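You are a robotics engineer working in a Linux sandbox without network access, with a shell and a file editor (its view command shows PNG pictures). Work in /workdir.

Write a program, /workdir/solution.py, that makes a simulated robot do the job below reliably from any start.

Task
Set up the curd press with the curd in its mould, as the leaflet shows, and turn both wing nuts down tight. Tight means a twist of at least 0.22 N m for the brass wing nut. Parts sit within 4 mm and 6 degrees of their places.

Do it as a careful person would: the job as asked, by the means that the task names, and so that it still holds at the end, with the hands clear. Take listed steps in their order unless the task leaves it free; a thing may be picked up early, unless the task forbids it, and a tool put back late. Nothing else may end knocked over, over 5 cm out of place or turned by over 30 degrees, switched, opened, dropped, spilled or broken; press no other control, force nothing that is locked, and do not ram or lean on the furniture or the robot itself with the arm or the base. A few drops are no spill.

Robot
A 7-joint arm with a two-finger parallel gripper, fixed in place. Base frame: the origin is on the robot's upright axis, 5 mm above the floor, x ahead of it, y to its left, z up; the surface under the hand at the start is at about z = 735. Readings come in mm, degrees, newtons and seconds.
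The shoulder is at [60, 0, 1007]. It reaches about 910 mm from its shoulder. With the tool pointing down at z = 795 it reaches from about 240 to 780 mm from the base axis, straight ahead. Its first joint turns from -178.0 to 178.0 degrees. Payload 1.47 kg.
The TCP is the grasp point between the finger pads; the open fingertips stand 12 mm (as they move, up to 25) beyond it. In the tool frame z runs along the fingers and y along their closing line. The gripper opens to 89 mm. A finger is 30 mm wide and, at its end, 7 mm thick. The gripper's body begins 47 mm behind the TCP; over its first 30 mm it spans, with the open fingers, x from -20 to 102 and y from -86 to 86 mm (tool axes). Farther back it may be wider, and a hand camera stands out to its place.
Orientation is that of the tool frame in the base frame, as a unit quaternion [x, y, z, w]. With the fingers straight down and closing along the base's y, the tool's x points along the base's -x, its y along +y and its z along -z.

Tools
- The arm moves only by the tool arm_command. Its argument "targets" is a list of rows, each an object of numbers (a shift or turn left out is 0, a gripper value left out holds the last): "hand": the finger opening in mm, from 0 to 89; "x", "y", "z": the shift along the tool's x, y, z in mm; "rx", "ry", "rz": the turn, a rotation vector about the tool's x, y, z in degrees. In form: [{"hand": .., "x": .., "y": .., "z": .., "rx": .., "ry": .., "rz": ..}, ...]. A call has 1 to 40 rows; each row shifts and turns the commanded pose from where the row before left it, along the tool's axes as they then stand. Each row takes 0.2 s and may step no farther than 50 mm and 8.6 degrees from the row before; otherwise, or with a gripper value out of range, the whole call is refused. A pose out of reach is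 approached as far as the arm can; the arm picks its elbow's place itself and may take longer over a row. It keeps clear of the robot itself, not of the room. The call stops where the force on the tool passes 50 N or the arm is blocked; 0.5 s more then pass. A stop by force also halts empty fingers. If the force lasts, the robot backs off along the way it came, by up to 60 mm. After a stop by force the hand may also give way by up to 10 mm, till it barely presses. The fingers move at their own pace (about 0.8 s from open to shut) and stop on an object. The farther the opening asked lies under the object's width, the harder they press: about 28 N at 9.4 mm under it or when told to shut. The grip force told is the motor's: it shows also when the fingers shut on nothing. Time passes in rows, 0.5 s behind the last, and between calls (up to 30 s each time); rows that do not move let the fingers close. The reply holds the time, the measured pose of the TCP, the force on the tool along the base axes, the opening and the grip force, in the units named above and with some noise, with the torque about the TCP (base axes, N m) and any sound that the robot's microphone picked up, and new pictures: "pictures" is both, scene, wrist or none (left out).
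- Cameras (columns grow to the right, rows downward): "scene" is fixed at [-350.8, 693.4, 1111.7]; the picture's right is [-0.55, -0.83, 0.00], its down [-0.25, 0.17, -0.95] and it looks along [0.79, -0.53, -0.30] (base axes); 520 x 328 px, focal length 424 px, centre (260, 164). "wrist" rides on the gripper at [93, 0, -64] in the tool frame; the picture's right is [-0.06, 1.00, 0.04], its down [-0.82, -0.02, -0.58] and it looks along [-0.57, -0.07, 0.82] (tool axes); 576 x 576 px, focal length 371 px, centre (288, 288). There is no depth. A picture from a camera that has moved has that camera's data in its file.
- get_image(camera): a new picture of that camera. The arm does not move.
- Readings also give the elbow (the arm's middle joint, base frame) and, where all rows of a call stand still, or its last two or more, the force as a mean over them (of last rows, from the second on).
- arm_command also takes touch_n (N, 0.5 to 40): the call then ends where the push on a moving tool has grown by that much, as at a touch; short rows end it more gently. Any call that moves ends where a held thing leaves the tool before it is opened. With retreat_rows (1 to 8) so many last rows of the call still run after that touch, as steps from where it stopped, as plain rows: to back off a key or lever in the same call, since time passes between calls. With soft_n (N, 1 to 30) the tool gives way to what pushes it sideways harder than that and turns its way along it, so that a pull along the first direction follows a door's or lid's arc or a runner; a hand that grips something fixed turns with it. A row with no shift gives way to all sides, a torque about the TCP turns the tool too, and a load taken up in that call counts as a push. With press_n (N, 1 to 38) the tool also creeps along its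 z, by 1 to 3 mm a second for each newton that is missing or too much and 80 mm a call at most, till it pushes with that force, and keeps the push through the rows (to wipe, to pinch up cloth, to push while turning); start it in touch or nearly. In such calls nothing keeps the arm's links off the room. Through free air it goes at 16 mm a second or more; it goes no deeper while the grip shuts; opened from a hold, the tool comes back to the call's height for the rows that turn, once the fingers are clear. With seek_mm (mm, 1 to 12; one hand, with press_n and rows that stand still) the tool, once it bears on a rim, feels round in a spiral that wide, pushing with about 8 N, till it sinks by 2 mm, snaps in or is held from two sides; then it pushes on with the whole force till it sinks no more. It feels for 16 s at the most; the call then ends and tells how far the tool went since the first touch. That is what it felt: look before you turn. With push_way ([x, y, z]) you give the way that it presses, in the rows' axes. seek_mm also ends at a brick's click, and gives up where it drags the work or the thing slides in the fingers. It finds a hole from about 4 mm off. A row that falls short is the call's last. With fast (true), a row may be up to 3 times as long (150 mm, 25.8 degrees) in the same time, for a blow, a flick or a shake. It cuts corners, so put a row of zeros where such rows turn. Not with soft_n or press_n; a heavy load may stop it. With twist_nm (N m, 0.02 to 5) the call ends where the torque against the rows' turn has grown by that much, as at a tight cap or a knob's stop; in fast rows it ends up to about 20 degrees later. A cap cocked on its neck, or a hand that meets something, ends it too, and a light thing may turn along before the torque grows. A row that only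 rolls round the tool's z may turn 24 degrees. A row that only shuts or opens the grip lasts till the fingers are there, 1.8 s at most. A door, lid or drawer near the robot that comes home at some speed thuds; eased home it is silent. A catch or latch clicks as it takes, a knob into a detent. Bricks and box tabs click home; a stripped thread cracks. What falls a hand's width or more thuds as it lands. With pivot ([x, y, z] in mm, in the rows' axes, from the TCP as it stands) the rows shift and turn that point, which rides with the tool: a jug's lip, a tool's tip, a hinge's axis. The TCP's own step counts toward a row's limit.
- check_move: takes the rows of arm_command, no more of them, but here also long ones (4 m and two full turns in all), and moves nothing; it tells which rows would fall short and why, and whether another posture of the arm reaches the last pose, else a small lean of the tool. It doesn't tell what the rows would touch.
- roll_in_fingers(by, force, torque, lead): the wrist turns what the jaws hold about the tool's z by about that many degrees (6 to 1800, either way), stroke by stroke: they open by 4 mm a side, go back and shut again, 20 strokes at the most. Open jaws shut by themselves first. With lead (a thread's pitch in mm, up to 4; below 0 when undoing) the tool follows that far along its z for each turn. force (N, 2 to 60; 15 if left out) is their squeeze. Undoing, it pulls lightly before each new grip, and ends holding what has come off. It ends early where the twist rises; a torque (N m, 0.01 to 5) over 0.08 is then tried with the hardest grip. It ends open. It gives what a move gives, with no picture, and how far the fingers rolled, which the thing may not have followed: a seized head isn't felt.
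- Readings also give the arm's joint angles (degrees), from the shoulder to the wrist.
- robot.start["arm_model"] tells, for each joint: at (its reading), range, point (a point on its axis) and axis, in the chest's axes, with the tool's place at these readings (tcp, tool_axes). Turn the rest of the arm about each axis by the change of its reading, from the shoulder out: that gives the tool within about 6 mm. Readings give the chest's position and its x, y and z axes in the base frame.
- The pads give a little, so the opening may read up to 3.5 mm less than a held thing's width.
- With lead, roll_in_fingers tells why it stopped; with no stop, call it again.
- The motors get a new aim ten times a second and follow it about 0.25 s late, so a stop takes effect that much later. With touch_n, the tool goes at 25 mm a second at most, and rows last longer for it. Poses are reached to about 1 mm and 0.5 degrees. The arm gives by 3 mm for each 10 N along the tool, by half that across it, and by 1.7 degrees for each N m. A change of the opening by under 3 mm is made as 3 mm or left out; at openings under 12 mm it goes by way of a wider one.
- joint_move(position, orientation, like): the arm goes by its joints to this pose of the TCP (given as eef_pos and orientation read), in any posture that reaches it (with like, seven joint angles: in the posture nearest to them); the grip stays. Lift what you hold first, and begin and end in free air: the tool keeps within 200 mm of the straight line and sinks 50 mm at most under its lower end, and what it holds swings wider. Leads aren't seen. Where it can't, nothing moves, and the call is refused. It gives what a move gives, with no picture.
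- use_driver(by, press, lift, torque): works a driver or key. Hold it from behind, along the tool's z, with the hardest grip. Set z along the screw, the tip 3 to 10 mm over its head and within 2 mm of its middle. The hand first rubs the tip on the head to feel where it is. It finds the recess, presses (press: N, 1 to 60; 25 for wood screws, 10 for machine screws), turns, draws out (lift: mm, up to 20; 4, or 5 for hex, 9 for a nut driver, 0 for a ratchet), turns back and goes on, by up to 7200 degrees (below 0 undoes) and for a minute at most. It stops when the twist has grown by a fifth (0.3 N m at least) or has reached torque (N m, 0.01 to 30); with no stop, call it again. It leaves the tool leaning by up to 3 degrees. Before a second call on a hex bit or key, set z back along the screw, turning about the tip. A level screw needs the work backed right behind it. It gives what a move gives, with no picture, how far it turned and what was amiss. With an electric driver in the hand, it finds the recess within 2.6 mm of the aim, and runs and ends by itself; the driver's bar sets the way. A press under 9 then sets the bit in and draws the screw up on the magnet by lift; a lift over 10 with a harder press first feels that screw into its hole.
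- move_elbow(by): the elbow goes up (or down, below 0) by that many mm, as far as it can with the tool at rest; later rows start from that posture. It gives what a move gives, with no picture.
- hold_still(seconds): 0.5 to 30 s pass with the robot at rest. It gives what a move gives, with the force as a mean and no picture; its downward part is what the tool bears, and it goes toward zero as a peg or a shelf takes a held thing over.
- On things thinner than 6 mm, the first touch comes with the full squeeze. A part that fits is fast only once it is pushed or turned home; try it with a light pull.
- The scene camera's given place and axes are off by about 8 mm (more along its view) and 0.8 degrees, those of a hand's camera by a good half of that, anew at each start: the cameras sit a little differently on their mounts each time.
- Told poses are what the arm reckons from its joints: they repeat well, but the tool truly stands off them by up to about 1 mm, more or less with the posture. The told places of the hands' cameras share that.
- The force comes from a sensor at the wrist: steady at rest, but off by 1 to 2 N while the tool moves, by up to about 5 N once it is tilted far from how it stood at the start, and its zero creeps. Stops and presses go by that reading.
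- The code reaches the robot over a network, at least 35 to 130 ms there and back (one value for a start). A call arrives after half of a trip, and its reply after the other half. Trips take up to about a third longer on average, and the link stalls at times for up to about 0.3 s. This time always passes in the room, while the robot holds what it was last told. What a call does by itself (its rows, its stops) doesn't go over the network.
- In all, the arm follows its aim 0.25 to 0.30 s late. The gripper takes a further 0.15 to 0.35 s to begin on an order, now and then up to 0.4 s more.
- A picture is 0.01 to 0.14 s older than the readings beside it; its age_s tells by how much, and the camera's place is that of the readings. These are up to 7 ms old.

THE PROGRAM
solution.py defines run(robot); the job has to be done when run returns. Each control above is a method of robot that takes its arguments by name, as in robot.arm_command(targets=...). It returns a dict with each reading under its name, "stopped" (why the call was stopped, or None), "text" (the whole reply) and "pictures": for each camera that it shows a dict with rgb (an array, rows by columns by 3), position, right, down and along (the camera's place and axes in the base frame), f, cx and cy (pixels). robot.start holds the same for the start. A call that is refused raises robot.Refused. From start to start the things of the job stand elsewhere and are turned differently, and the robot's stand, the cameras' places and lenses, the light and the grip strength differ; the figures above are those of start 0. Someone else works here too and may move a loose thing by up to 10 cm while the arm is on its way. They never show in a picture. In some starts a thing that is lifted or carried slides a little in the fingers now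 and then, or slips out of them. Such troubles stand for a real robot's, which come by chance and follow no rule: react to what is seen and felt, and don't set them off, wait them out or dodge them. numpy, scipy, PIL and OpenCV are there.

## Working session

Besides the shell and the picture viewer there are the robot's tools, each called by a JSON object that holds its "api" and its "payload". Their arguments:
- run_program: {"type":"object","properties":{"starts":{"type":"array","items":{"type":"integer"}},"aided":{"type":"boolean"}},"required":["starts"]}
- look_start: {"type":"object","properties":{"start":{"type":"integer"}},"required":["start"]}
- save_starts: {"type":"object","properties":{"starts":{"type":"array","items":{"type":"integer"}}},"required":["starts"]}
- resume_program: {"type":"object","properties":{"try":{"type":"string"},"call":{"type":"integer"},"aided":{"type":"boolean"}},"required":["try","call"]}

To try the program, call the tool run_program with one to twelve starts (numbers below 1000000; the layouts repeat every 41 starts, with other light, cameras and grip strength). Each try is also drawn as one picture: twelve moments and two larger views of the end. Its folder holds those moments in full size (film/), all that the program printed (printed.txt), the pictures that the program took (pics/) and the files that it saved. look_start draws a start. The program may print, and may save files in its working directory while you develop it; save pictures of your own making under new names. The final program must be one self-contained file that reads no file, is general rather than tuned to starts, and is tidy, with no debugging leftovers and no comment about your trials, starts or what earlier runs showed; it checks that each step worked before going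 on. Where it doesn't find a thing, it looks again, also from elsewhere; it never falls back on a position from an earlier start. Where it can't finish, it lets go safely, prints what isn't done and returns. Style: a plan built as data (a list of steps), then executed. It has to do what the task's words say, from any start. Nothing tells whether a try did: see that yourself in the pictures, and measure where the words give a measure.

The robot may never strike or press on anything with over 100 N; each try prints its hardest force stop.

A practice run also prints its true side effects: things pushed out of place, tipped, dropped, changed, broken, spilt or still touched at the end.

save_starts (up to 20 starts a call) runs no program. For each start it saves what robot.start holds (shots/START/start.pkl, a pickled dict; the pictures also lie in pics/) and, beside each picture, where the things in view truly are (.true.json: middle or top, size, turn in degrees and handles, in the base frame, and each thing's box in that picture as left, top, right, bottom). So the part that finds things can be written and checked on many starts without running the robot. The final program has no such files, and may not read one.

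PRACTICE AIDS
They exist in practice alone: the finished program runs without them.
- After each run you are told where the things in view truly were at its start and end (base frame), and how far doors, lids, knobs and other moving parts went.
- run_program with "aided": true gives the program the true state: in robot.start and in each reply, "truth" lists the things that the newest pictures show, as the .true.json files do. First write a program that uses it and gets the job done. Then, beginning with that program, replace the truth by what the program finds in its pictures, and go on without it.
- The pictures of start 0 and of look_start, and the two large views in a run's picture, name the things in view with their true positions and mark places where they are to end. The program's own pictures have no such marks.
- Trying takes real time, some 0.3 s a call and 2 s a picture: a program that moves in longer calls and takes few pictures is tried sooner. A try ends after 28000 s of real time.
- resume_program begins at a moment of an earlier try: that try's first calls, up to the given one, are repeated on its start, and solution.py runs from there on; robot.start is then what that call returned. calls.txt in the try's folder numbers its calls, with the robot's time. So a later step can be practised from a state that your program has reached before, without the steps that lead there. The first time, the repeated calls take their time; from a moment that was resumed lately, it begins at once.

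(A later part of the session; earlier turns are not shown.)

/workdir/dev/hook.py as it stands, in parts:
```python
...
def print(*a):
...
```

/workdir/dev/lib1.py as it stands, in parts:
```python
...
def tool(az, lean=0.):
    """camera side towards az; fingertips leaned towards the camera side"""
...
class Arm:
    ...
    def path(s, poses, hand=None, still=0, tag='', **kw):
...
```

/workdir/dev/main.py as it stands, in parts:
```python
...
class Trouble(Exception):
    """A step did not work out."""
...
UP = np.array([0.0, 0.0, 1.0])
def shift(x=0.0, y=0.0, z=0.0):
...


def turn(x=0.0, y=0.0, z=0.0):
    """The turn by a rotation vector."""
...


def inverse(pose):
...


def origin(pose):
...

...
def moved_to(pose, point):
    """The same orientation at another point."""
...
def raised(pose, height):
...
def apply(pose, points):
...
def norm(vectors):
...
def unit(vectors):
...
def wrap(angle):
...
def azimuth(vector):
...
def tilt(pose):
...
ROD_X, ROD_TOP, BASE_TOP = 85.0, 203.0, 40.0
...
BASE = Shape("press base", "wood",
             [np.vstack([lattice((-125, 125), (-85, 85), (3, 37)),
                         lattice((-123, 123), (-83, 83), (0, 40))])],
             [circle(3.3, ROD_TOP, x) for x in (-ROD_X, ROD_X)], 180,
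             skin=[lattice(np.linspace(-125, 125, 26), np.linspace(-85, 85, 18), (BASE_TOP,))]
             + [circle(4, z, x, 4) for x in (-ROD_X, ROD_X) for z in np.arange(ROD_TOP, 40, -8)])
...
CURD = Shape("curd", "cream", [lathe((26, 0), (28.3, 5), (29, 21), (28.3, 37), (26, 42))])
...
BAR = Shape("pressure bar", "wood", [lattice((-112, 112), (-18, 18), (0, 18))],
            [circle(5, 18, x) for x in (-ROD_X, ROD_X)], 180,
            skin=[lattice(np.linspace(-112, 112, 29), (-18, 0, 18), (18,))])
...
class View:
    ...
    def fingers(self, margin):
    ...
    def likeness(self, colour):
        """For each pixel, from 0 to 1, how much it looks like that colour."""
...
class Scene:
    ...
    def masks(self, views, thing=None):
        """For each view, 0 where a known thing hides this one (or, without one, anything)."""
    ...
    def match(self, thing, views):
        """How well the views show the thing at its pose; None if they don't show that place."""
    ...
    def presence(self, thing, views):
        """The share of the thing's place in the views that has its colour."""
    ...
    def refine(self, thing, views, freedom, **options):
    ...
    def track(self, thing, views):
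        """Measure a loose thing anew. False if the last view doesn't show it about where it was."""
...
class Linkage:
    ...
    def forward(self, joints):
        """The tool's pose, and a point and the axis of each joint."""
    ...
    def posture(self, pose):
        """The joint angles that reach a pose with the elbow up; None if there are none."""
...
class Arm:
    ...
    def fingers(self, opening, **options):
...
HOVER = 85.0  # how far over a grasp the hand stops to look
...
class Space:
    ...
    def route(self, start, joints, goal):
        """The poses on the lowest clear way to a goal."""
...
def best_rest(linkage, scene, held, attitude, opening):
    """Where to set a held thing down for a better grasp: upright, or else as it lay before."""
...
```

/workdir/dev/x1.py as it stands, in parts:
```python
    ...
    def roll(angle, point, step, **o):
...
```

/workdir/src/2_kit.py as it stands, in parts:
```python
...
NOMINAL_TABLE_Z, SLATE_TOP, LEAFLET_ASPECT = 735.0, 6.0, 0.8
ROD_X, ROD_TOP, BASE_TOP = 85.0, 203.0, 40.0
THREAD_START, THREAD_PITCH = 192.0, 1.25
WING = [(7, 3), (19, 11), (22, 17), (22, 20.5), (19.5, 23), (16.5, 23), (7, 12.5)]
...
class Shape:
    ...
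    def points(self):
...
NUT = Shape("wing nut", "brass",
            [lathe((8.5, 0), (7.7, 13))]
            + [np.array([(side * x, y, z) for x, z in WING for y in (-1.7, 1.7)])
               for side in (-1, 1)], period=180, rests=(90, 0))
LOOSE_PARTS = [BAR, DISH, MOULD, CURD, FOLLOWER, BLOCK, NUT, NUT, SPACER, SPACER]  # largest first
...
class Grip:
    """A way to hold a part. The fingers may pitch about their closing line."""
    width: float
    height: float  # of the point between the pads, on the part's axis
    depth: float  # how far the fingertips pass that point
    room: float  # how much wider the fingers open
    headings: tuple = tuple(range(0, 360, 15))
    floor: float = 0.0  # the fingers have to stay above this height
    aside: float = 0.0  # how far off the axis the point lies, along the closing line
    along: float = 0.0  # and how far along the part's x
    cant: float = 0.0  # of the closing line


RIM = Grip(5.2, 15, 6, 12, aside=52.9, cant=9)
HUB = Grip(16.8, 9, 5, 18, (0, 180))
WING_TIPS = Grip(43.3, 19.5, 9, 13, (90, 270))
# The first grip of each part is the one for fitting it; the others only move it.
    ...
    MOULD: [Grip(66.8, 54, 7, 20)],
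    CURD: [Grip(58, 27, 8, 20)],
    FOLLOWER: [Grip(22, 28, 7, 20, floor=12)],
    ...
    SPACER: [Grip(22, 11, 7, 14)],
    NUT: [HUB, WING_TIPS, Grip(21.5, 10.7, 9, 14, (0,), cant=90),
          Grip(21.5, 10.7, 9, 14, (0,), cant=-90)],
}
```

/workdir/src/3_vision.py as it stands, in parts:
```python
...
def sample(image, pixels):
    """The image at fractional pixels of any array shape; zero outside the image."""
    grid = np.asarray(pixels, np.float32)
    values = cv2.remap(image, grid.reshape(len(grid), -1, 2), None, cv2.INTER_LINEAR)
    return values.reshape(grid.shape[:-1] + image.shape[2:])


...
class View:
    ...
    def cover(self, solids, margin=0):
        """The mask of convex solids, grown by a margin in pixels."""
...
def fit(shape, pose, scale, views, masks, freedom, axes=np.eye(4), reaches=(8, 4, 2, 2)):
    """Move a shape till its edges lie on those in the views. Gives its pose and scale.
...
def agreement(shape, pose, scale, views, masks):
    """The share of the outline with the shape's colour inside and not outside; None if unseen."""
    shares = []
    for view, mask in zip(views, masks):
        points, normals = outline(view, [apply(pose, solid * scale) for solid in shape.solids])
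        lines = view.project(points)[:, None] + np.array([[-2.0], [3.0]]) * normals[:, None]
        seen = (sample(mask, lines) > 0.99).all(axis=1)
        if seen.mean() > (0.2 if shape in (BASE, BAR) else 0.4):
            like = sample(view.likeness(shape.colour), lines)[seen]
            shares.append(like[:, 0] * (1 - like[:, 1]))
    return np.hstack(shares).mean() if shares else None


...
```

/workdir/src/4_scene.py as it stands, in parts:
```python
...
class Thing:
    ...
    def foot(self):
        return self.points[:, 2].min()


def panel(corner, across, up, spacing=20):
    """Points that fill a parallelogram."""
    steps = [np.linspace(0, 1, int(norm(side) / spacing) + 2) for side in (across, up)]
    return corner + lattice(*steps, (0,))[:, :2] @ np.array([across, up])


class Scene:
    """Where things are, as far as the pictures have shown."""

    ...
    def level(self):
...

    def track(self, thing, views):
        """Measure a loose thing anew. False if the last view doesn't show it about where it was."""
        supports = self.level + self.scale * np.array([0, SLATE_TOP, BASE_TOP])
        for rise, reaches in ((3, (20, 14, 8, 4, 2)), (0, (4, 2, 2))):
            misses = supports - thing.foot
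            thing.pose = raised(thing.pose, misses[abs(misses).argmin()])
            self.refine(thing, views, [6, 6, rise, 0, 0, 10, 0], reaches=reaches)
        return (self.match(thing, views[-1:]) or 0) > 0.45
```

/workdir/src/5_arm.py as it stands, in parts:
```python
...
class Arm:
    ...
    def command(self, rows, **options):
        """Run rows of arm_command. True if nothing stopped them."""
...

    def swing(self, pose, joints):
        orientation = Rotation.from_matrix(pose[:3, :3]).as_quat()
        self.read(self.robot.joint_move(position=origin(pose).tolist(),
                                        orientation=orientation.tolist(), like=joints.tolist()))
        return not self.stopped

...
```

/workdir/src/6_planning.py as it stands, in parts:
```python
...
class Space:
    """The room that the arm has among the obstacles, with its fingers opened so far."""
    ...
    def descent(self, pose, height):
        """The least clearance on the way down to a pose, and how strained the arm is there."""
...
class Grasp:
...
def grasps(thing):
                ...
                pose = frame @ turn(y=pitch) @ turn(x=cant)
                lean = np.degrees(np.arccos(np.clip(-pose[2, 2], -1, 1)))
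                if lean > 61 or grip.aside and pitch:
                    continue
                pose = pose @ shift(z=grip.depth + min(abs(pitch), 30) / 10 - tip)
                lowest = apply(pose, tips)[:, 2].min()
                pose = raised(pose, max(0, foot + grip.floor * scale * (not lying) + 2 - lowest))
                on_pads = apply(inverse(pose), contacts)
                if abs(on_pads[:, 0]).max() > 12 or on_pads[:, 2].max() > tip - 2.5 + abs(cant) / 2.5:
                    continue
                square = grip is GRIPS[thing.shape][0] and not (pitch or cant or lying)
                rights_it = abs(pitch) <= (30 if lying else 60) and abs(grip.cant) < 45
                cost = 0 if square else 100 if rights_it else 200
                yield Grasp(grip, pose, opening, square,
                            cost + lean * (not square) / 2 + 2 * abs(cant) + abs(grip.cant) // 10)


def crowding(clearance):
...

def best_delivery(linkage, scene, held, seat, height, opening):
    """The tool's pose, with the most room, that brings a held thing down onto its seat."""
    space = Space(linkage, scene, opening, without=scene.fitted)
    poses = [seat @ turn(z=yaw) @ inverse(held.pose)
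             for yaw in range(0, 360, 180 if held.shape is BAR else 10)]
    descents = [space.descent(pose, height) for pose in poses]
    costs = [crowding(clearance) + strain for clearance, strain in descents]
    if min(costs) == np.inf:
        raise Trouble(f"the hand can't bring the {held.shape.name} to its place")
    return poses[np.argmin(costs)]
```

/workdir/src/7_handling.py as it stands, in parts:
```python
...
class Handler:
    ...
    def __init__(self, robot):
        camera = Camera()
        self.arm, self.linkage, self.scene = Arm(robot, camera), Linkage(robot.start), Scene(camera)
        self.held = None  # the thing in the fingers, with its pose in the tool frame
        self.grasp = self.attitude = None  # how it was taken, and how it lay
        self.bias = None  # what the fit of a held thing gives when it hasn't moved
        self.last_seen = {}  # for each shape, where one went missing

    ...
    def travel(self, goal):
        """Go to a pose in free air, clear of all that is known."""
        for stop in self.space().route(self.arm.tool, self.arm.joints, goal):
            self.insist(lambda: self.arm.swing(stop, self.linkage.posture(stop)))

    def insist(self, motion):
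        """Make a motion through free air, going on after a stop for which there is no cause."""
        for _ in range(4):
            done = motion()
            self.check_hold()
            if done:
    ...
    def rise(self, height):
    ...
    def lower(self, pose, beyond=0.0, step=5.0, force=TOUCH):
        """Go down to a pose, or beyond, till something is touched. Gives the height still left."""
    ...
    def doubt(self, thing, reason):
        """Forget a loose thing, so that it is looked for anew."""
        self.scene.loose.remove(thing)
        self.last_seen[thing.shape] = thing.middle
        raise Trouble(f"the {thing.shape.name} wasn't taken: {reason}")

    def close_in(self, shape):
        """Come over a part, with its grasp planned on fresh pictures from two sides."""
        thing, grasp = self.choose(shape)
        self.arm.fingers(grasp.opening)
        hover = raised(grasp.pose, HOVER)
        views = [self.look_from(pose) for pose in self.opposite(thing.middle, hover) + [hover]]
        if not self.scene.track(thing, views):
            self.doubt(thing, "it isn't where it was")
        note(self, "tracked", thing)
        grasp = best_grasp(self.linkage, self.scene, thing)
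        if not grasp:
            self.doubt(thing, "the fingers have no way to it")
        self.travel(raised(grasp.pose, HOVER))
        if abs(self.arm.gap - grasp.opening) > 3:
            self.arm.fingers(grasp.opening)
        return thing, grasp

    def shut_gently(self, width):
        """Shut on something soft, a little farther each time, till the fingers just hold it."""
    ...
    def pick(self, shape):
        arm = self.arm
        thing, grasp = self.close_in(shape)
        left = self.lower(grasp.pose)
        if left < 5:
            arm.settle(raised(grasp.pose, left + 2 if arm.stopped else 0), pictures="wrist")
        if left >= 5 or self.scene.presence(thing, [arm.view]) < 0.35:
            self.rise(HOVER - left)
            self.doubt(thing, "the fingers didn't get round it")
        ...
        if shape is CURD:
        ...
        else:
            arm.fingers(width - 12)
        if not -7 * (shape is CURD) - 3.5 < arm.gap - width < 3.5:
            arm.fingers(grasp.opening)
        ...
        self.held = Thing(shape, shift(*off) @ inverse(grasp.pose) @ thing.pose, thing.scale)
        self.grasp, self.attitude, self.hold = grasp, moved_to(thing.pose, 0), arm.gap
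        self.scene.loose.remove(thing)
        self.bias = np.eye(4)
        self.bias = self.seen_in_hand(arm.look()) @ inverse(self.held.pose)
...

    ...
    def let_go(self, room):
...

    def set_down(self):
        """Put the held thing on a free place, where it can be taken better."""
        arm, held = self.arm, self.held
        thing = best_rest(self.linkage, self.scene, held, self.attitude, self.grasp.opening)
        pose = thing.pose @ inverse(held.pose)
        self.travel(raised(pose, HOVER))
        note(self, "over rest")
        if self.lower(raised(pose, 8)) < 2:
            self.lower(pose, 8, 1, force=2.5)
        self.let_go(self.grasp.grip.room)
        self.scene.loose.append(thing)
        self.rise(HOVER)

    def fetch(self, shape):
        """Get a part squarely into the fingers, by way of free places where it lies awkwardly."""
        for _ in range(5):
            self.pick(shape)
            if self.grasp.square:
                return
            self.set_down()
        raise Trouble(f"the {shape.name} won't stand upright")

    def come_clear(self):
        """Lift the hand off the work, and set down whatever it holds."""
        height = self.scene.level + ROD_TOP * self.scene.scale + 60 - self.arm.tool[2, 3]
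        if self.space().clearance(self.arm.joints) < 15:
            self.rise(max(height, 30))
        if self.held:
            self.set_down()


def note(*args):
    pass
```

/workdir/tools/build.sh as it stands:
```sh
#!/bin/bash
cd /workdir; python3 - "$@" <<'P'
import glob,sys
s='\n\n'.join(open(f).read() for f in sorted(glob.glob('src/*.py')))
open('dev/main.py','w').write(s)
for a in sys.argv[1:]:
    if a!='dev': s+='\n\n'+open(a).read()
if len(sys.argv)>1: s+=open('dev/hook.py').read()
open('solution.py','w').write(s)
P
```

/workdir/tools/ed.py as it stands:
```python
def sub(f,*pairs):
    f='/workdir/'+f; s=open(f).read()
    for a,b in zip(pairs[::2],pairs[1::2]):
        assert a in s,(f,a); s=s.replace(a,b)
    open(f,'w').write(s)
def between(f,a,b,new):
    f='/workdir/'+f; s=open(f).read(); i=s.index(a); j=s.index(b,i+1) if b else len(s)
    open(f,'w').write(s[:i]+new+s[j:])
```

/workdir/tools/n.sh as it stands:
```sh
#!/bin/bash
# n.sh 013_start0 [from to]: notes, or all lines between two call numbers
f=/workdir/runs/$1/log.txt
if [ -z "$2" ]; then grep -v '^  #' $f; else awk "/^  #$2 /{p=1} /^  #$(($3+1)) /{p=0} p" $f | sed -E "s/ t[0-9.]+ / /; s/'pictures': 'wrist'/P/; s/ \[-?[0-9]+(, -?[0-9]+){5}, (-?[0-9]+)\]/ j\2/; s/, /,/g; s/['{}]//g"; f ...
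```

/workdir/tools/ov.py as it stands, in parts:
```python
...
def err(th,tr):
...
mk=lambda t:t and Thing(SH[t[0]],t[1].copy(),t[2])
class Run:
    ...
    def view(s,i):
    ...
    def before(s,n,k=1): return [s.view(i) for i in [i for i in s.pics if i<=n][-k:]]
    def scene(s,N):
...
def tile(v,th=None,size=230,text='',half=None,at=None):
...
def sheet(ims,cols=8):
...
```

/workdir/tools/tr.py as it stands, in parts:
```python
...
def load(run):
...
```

```bash
cd /workdir && tools/n.sh 014_start22 84 90 | cut -c1-140;  tools/n.sh 014_start16 92 100 | cut -c1-100; cat > /tmp/a.py <<'E'
import sys; sys.path.insert(0,'/workdir/tools')
from ov import *
ims=[]
R=Run('014_start22'); N=[n for n in R.notes if n['n']==85][0]; S,th=R.scene(N)
for v in R.before(89,3): ims.append(tile(v,th,300,f'{S.presence(th,[v]):.2f} {S.match(th,[v])}'[:10]))
R=Run('014_start16'); N=R.notes[-1]; S,_=R.scene(N); th=[t for t in S.loose if t.shape is CURD][0]
n=[i for i in R.pics if i>91][1]
vs=R.before(n,2); print(err(th,vs[-1].truth)); print(S.track(th,vs),err(th,vs[-1].truth),[t for t in vs[-1].truth if 'round' in t['name']])
for v in vs: ims.append(tile(v,th,300,f'{S.presence(th,[v]):.2f} {S.match(th,[v])}'[:10]))
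sheet(ims,5)
E
python3 /tmp/a.py
```

```text
 #84 j [86.2,501.5,886.4] F [-0.2,0.3,0.1] Tz 0.01 gap 88.8 0.0 j0 
 #85 a [86.2,501.5,886.3] F [-0.13,0.13,0.08] Tz 0.01 gap 88.8 0.1 j0 P 
N#85 tracked mould [85.5 501.4 766.7] foot 0.0 ERR [-0.5 0.4 1.]
 #86 j [86.0,501.3,885.4] F [-0.1,0.2,0.0] Tz 0.01 gap 88.8 0.1 j-1 
 #87 a [85.6,501.5,800.5] F [-0.4,0.1,-0.3] Tz 0.01 gap 88.8 0.1 j-1 touch_n: 4.0 
 #88 a [85.5,501.4,800.5] F [-0.2,-0.02,0.07] Tz 0.01 gap 88.8 0.0 j-2 P 
 #89 a [85.3,501.4,884.9] F [0.2,0.0,-0.2] Tz 0.01 gap 88.8 0.1 j-2 
fit the mould: the mould wasnt taken: the fingers didnt get round it
== fit the mould
 #90 a [85.1,501.5,884.6] F [0.08,0.11,0.08] Tz 0.0 gap 88.8 0.0 j-2 
 #92 a [497.3,21.8,956.7] F [0.09,-0.1,0.19] Tz 0.0 gap 80.7 0.1 j-120 
 #93 j [652.4,354.0,899.4] F [0.1,0.6,0.1] Tz -0.01 gap 80.7 0.0 j-106 
 #94 a [652.0,353.6,899.7] F [0.28,0.11,-0.06] Tz 0.0 gap 80.7 0.0 j-106 P 
 #95 j [668.3,331.0,860.8] F [0.0,0.1,0.1] Tz 0.02 gap 80.7 0.2 j1 
 #96 a [668.1,330.9,860.5] F [0.0,0.16,-0.17] Tz 0.01 gap 80.7 0.0 j1 P 
fit the curd: the curd wasnt taken: it isnt where it was
== fit the curd
 #97 a [668.2,330.9,860.5] F [0.0,0.15,-0.17] Tz 0.01 gap 88.8 0.1 j1 
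 #98 j [623.0,287.6,996.0] F [0.0,0.1,-0.1] Tz 0.0 gap 88.8 0.0 j-2 
 #99 a [622.9,287.4,995.5] F [-0.04,0.1,-0.11] Tz 0.01 gap 88.8 0.1 j-2 P 
 #100 j [588.6,400.0,983.3] F [0.3,-0.2,-0.1] Tz 0.01 gap 88.8 0.0 j-102 
[-0.1  0.2  3.7 -0. ]
False [-1.1  0.4  1.9 -0. ] [{'name': 'round curd', 'centre': [668.0, 331.0, 758.0], 'size': [60.0, 60.0, 44.0], 'yaw': -110.0, 'tilt': 7, 'foot_top_z': [731.0, 784.0]}]
```

View /workdir/pics/a.png

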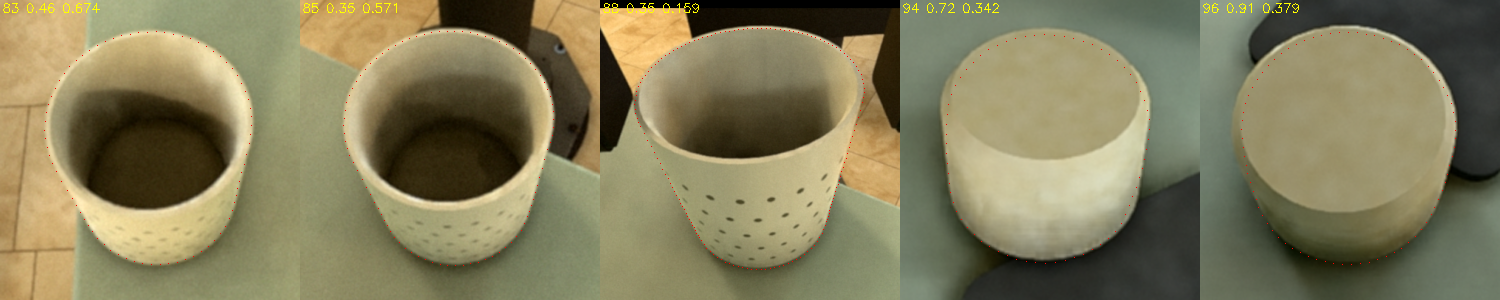

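```bash
cd /workdir && tools/n.sh 014_start2 397 402 | cut -c1-140; tools/n.sh 014_start2 415 417 | cut -c1-140; tools/n.sh 014_start2 283 287 | cut -c1-140; cat > /tmp/a.py <<'E'
import sys; sys.path.insert(0,'/workdir/tools')
from ov import *
ims=[]
R=Run('014_start2')
for n,m in ((396,399),(412,415),(260,265)):
    N=[x for x in R.notes if x['n']==n][0]; S,th=R.scene(N)
    for v in R.before(m,3): ims.append(tile(v,th,200,f'{S.presence(th,[v]):.2f} {S.match(th,[v])}'[:10],half=None))
sheet(ims,9)
for n in (399,400,401,402): print([ (t['centre'],t['tilt'],t['foot_top_z']) for t in R.calls[n][2]['truth'] if 'nut' in t['name'] and t['centre'][0]>800])
print(R.view(399).tool.round(2))
E
python3 /tmp/a.py
```

```text
 #397 j [839.1,32.5,863.5] F [-0.1,-0.4,0.1] Tz -0.01 gap 36.7 0.1 j-10 
 #398 a [839.3,32.0,779.1] F [0.1,-0.2,0.4] Tz -0.03 gap 36.7 0.0 j-11 touch_n: 4.0 
 #399 a [838.8,32.7,778.5] F [0.04,-0.27,0.01] Tz -0.03 gap 36.7 0.0 j-11 P 
 #400 a [839.7,32.6,781.8] F [-0.2,-0.3,2.82] Tz -0.02 gap 12.8 16.8 j-11 
 #401 a [838.6,32.9,778.4] F [0.07,-0.23,0.8] Tz -0.02 gap 36.3 0.2 j-11 
 #402 a [838.2,32.4,862.9] F [0.0,-0.3,-0.3] Tz -0.02 gap 36.3 0.0 j-11 
fit the wing nut: the wing nut wasnt taken: the fingers didnt shut on its width
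== fit the wing nut
 #415 a [834.0,40.7,778.7] F [0.16,-0.2,0.04] Tz -0.01 gap 37.2 0.1 j-9 P 
 #416 a [834.8,40.7,782.0] F [0.25,-0.35,1.99] Tz -0.02 gap 12.8 17.0 j-9 
 #417 a [833.9,40.4,778.9] F [0.16,-0.29,0.59] Tz -0.01 gap 36.3 0.0 j-9 
 #283 a [296.4,384.6,774.5] F [-0.1,-0.37,0.53] Tz -0.01 gap 46.0 28.1 j-1 P 
N#283 gripped held ERR [-1.6 1.5 5.1] yaw -0.4 truetilt 90 seen [-0.2 -0. 0.1] 6.5
 #284 a [295.8,384.2,858.9] F [-0.1,-0.3,-0.3] Tz -0.03 gap 46.0 28.0 j0 
 #285 j [295.2,383.8,947.5] F [0.0,-0.2,-0.2] Tz -0.03 gap 46.0 27.7 j2 
fit the wing nut: it found no way there; nothing moved
== fit the wing nut
fit the wing nut: it found no way there; nothing moved
== fit the wing nut
 #286 j [360.3,375.7,948.5] F [0.4,-0.1,-0.3] Tz -0.07 gap 46.0 28.4 j0 
 #287 j [360.4,375.4,863.5] F [0.4,-0.2,-0.4] Tz -0.07 gap 46.0 27.9 j1 
N#287 over rest held ERR [0.5 -0.2 -0.1] yaw 14.4 truetilt 1
[([843.0, 34.0, 757.0], 90, [748.0, 766.0])]
[([840.0, 37.0, 757.0], 90, [748.0, 767.0])]
[([839.0, 42.0, 756.0], 121, [742.0, 770.0])]
[([839.0, 42.0, 756.0], 121, [742.0, 770.0])]
[[  0.9   0.2   0.3 838.8]
 [  0.2  -1.    0.1  32.7]
 [  0.3  -0.   -0.9 778.5]
 [  0.    0.    0.    1. ]]
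```

View /workdir/pics/a.png

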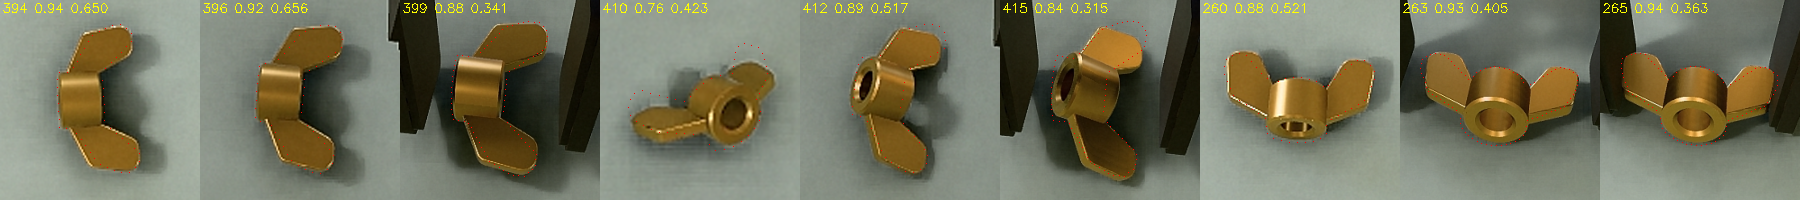

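```bash
cd /workdir
cat > /tmp/e.py <<'E'
import sys; sys.path.insert(0,'/workdir/tools')
from ed import *
sub('src/3_vision.py',
'''    grid = np.asarray(pixels, np.float32)
''','''    grid = np.asarray(pixels, np.float32)
    if not grid.size:
        return np.zeros(grid.shape[:-1] + image.shape[2:])
''',
"if seen.mean() > (0.2 if shape in (BASE, BAR) else 0.4):","if seen.sum() > len(seen) * (0.2 if shape in (BASE, BAR) else 0.4):")
E
python3 /tmp/e.py; tools/build.sh dev
cat > /tmp/a.py <<'E'
import sys; sys.path.insert(0,'/workdir/tools')
from ov import *
for name in ('014_start1','014_start2','014_start20','014_start16'):
    R=Run(name); o=[];p=[]
    for N in R.notes:
        if N['text']=='over seat':
            S,_=R.scene(N); v=R.before(N['n'])[0]; H=mk(N['held']); H.pose=v.tool@H.pose
            m=[S.masks([v],S.base)[0]*(1-v.cover(H.solids,5))]
            pose,_=fit(BASE,S.base.pose,S.base.scale,[v],m,[3,3,0,0,0,2,0],reaches=(16,8,4,2))
            rods=np.array([(85,0,0),(-85,0,0)])
            o.append(f"{norm(apply(pose,rods)-apply(S.base.pose,rods)).max():.1f}/{agreement(BASE,pose,S.base.scale,[v],m) or -1:.2f}")
        if N['text']=='tracked':
            S,th=R.scene(N); v=R.view([i for i in R.pics if i>N['n']][0]); h=R.before(N['n'])[0]; a=th.middle
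            pr=S.presence(th,[v])/S.presence(th,[h]); S.refine(th,[v],[4,4,0,0,0,0,0],reaches=(24,16,8,4))
            p.append(f"{th.shape.name.split()[-1][:3]} {norm(th.middle-a):.1f}/{pr:.1f}")
    print(name,' '.join(o)); print(' '.join(p))
E
python3 /tmp/a.py
```

```text
014_start1 0.5/0.82 0.2/0.97 0.3/0.89 0.7/0.90 0.4/0.89 1.0/0.95 1.2/0.99 0.7/0.61 0.9/1.00 1.2/0.72
dis 0.5/0.9 mou 0.2/1.4 cur 1.4/0.9 cur 0.9/0.8 fol 0.1/0.8 blo 0.2/1.0 bar 0.1/1.0 spa 0.3/1.0 spa 0.2/1.0 nut 0.4/1.0 nut 1.1/1.1 nut 0.6/1.0 nut 0.2/1.0 nut 0.5/1.1
014_start2 1.1/0.89 0.8/0.93 0.2/0.97 0.5/0.92 0.4/0.93 0.6/1.00 0.2/0.97 0.7/-1.00 0.4/0.96
dis 0.5/1.0 mou 0.6/1.4 cur 2.2/0.8 cur 1.5/0.8 fol 0.9/0.9 blo 0.5/0.6 bar 0.5/1.0 spa 0.6/1.0 spa 0.7/1.0 nut 1.1/1.0 nut 1.0/1.0 nut 1.6/1.1 nut 0.1/1.0 nut 1.1/0.9 nut 1.2/0.9 nut 2.0/0.9
014_start20 2.8/0.66 2.3/0.79 2.2/0.70 2.3/0.75 1.9/0.75 0.6/0.61 2.9/0.51 5.3/0.62 2.1/0.48 24.0/0.60 24.1/0.62 24.3/0.64
dis 0.5/0.8 mou 0.5/1.4 cur 1.2/0.8 fol 0.3/0.8 blo 0.4/1.0 bar 0.3/0.9 spa 0.4/1.0 spa 0.3/1.0 nut 1.3/1.0 nut 0.6/1.0 nut 0.4/1.3 nut 1.0/1.1 nut 0.8/1.3 nut 1.4/1.1 nut 1.0/1.1 nut 0.1/1.1
014_start16 0.7/0.63 0.3/0.86
dis 1.0/0.9 mou 0.1/1.0
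```

```bash
cd /workdir && tools/n.sh 014_start20 | head -3; cat > /tmp/a.py <<'E'
import sys; sys.path.insert(0,'/workdir/tools')
from ov import *
R=Run('014_start20'); ims=[]
for N in [N for N in R.notes if N['text']=='over seat'][1:8:3]:
    S,_=R.scene(N); v=R.before(N['n'])[0]
    ims.append(tile(v,S.base,450,half=288,at=apply(v.pose,(0,0,100))))
    l=v.likeness('wood')
ims.append(cv2.resize(cv2.cvtColor(np.uint8(l[::-1,::-1]*255),cv2.COLOR_GRAY2BGR),(450,450)))
sheet(ims,4)
E
python3 /tmp/a.py
```

```text
== look the table over
N#27 base press base [414.9 -80.5 770.2] foot 14.7 ERR [-0.1 0.5 0.7] yaw 0.1
N#31 table felt -0.61 level 749.72 
```

View /workdir/pics/a.png

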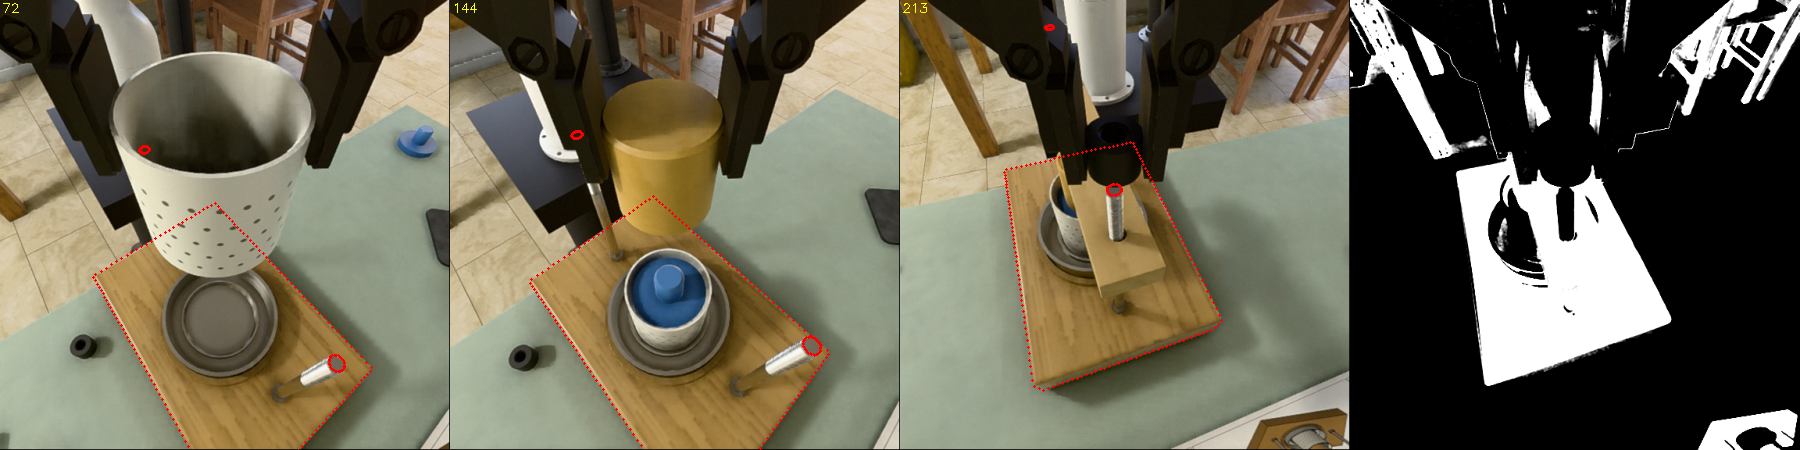

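```bash
cd /workdir && cat > /tmp/e.py <<'E'
import sys; sys.path.insert(0,'/workdir/tools')
from ed import *
sub('src/2_kit.py',
'''    cant: float = 0.0  # of the closing line
''','''    cant: float = 0.0  # of the closing line
    slack: float = 0.0  # how much narrower it may turn out
''',
"CURD: [Grip(58, 27, 8, 20)],","CURD: [Grip(58, 27, 8, 20, slack=7)],",
'''    NUT: [HUB, WING_TIPS, Grip(21.5, 10.7, 9, 14, (0,), cant=90),
          Grip(21.5, 10.7, 9, 14, (0,), cant=-90)],''',
'''    NUT: [HUB, WING_TIPS] + [Grip(21.5, 10.7, 9, 14, (0,), cant=cant, slack=9)
                             for cant in (90, -90)],''',
"WING_TIPS = Grip(43.3, 19.5, 9, 13, (90, 270))","WING_TIPS = Grip(43.3, 18.5, 9, 13, (90, 270))",
"rests=(90, 0))","rests=(90, 121, 0))",
"THREAD_START, THREAD_PITCH = 192.0, 1.25","THREAD_START, THREAD_PITCH, NUT_HOME = 192.0, 1.25, 184.0")
sub('src/6_planning.py',
'''                if abs(on_pads[:, 0]).max() > 12 or on_pads[:, 2].max() > tip - 2.5 + abs(cant) / 2.5:
                    continue
''','''                bite = tip + abs(cant) / 2.5 - on_pads[:, 2].max()
                if abs(on_pads[:, 0]).max() > 12 or bite < 1:
                    continue
''',
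'''                cost = 0 if square else 100 if rights_it else 200
                yield Grasp(grip, pose, opening, square,
                            cost + lean * (not square) / 2 + 2 * abs(cant) + abs(grip.cant) // 10)
''','''                cost = 0 if square else lean / 2 + (100 if rights_it else 200)
                cost += 2 * abs(cant) + 30 * (abs(grip.cant) > 45) + 200 * (bite < 2.5)
                yield Grasp(grip, pose, opening, square, cost)
''')
between('src/6_planning.py','def best_delivery',None,'''def best_delivery(linkage, scene, held, seat, height, opening, roll=0):
    """The tool's pose, with the most room, that brings a held thing down onto its seat.

    From there the hand can roll on by the given angle.
    """
    space = Space(linkage, scene, opening, without=scene.fitted)
    poses = [seat @ turn(z=-yaw) @ inverse(held.pose)
             for yaw in range(0, 360, 180 if held.shape is BAR else 10)]
    descents = [space.descent(pose, height) for pose in poses]
    costs = [crowding(clearance) + strain for clearance, strain in descents]
    costs = np.max([np.roll(costs, -step) for step in range(1 + roll // 10)], axis=0)
    if costs.min() == np.inf:
        raise Trouble(f"the hand can't bring the {held.shape.name} to its place")
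    return poses[costs.argmin()]
''')
between('src/4_scene.py','    def track(',None,'''    def track(self, thing, views):
        """Measure a loose thing anew. False if the last view doesn't show it about where it was."""
        self.refine(thing, views, [6, 6, 3, 0, 0, 10, 0], reaches=(20, 14, 8, 4, 2))
        rough = thing.pose
        self.refine(thing, views, [6, 6, 3, 15, 15, 10, 0], reaches=(20, 14, 8, 4, 2, 2))
        leaning, leaning_match = thing.pose, self.match(thing, views) or 0
        thing.pose = rough
        thing.settle(self.level + self.scale * np.array([0, SLATE_TOP, BASE_TOP]))
        self.refine(thing, views, [6, 6, 0, 0, 0, 10, 0], reaches=(4, 2, 2))
        if leaning_match > (self.match(thing, views) or 0) + 0.15:
            thing.pose = leaning
        return (self.match(thing, views[-1:]) or 0) > 0.4

    def offset(self, thing, view, hidden=()):
        """How far one picture shows a thing off its known place; infinite if it isn't there."""
        masks = [self.masks([view], thing)[0] * (1 - view.cover(hidden, 5))]
        pose, _ = fit(thing.shape, thing.pose, thing.scale, [view], masks, [4, 4, 0, 0, 0, 0, 0],
                      reaches=(24, 16, 8, 4))
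        return norm(origin(pose) - origin(thing.pose))

    def move_press(self, pose):
        """The base stands at this pose now, with all that is on it."""
        if pose[:3, 0] @ self.base.pose[:3, 0] < 0:
            pose = pose @ turn(z=180)
        change = pose @ inverse(self.base.pose)
        for thing in [self.base] + self.fitted:
            thing.pose = change @ thing.pose
''')
sub('src/4_scene.py',
'"""How far one picture shows a thing off its known place; infinite if it isn\'t there."""','"""How far one picture, less some solids in the way, shows a thing off its place."""',
'''        return self.points[:, 2].min()
''','''        return self.points[:, 2].min()

    def settle(self, levels=()):
        """Turn it into the nearest way that it can lie, and put it on a level close by."""
        axis, middle = self.pose[:3, 2], self.middle
        rest = min(self.shape.rests, key=lambda angle: abs(angle - tilt(self.pose)))
        self.pose = turn(*unit(np.cross(UP, axis)) * (rest - tilt(self.pose))) @ self.pose
        self.pose = shift(*middle - self.middle) @ self.pose
        rises = [level - self.foot for level in levels if abs(level - self.foot) < 3.5]
        self.pose = raised(self.pose, min(rises, key=abs, default=0))
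''')
sub('src/5_arm.py',
'''    def swing(self, pose, joints):''','''    def roll(self, angle, point, step, **options):
        """Roll about the tool's z while going to a point. Gives how far it rolled."""
        start, count = self.tool, int(np.clip(round(abs(angle) / step), 1, 38))
        way, rows = apply(inverse(start), point) / count, []
        for k in range(count):
            x, y, z = apply(turn(z=-angle * k / count), way).tolist()
            rows.append({"x": x, "y": y, "z": z, "rz": float(angle / count)})
        self.command(rows + [{"x": 0.0}] * 2, **options)
        return angle / 2 + wrap(azimuth((inverse(start) @ self.tool)[:3, 0]) - angle / 2)

    def swing(self, pose, joints):''')
E
python3 /tmp/e.py
```

```text
(no output)
```

```bash
cd /workdir && cat > /tmp/e.py <<'E'
import sys; sys.path.insert(0,'/workdir/tools')
from ed import *
sub('src/4_scene.py',
'''        rises = [level - self.foot for level in levels if abs(level - self.foot) < 3.5]
        self.pose = raised(self.pose, min(rises, key=abs, default=0))
''','''        self.pose = raised(self.pose, min(np.subtract(levels, self.foot), key=abs))
''','def settle(self, levels=()):','def settle(self, levels):','and put it on a level close by.','and put it on the nearest level.',
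'''        self.refine(thing, views, [6, 6, 3, 0, 0, 10, 0], reaches=(20, 14, 8, 4, 2))
        rough''','''        levels = [self.level, self.level + SLATE_TOP * self.scale, max(thing.foot, self.level + 30)]
        thing.settle(levels)
        self.refine(thing, views, [6, 6, 3, 0, 0, 10, 0], reaches=(20, 14, 8, 4, 2))
        rough''',
'thing.settle(self.level + self.scale * np.array([0, SLATE_TOP, BASE_TOP]))','thing.settle(levels)')
sub('src/7_handling.py',
'''        for stop in self.space().route(self.arm.tool, self.arm.joints, goal):
            self.insist(lambda: self.arm.swing(stop, self.linkage.posture(stop)))
''','''        for stop in self.space().route(self.arm.tool, self.arm.joints, goal):
            start, end = self.arm.joints, self.linkage.posture(stop)
            pitch = (end - start) @ (0, 1, 0, -1, 0, -1, 0)  # long swings are made in parts
            parts = 1 + int(max(abs(pitch) / 45, abs(end - start)[0] / 70))
            for joints in np.linspace(start, end, parts + 1)[1:]:
                pose = stop if np.allclose(joints, end) else self.linkage.forward(joints)[0]
                self.insist(lambda: self.arm.swing(pose, joints))
''',
'''        return thing, grasp

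''','''        return thing, grasp, self.scene.presence(thing, views[-1:])

''',
'''        """Come over a part, with its grasp planned on fresh pictures from two sides."""''',
'''        """Come over a part and see it from two sides. Gives it, a grasp and its presence."""''',
"thing, grasp = self.close_in(shape)","thing, grasp, presence = self.close_in(shape)",
'''        if left >= 5 or self.scene.presence(thing, [arm.view]) < 0.35:
''','''        if (left >= 5 or self.scene.presence(thing, [arm.view]) < 0.35 * presence
                or self.scene.offset(thing, arm.view) > 5):
''',
'''            arm.fingers(width - 12)
        if not -7 * (shape is CURD) - 3.5 < arm.gap - width < 3.5:''','''            arm.fingers(width - grasp.grip.slack - 12)
        if not -grasp.grip.slack - 3.5 < arm.gap - width < 3.5:''',
'''        self.grasp, self.attitude, self.hold = grasp, moved_to(thing.pose, 0), arm.gap
        self.scene.loose.remove(thing)
''','''        self.scene.loose.remove(thing)
        thing.settle([0])
        self.grasp, self.attitude, self.hold = grasp, moved_to(thing.pose, 0), arm.gap
''',
'''        self.grasp = self.attitude = None  # how it was taken, and how it lay
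''','''        self.grasp = self.attitude = self.hold = None  # how it was taken, how it lay, the gap
''')
between('src/7_handling.py','    def set_down(','    def fetch(','''    def set_down(self):
        """Put the held thing on a free place, where it can be taken better."""
        arm, scene, held = self.arm, self.scene, self.held
        for _ in range(4):
            thing = best_rest(self.linkage, scene, held, self.attitude, self.grasp.opening)
            pose = thing.pose @ inverse(held.pose)
            self.travel(raised(pose, HOVER))
            note(self, "over rest")
            left = 8 + self.lower(raised(pose, 8))
            if left < 20:
                break
            scene.bareness = np.minimum(scene.bareness, norm(scene.places - thing.middle) - 60)
            self.rise(HOVER + 20 - left)
        else:
            raise Trouble(f"there is no room to set the {held.shape.name} down")
        if left < 10:
            self.lower(pose, 8, 1, force=2.5)
        self.let_go(self.grasp.opening - arm.gap)
        scene.loose.append(thing)
        self.rise(HOVER)

''')
between('src/7_handling.py','    def come_clear(','def note','''    def come_clear(self):
        """Lift the hand off the work, and set down whatever it holds."""
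        arm, scene = self.arm, self.scene
        if not self.held and arm.squeeze > 0.5:
            arm.fingers(arm.gap + 15)
        self.rise(max(scene.level + ROD_TOP * scene.scale + 80 - arm.tool[2, 3], 0))
        if self.held:
            self.set_down()


''')
E
python3 /tmp/e.py; python3 - <<'E'
import sys; sys.path[:0]=['/workdir/tools']
from tr import load
import numpy as np
R=load('014_start2')
for n in (283,285,286,398): 
    from scipy.spatial.transform import Rotation as Ro
    d=R[n][2]; print(d['joint angles'], np.degrees(np.arccos(-Ro.from_quat(d['orientation']).as_matrix()[2,2])).round())
E
```

```text
[56.7, 44.2, -0.3, 155.4, -3.7, -79.7, -1.3] 60.0
[54.2, -7.3, 0.7, 168.4, -7.3, -41.2, 2.9] 60.0
[49.2, 29.4, 2.9, 79.3, -1.1, 101.4, 0.9] 30.0
[1.4, 65.2, 0.7, 53.5, 3.7, 41.8, -11.3] 20.0
```

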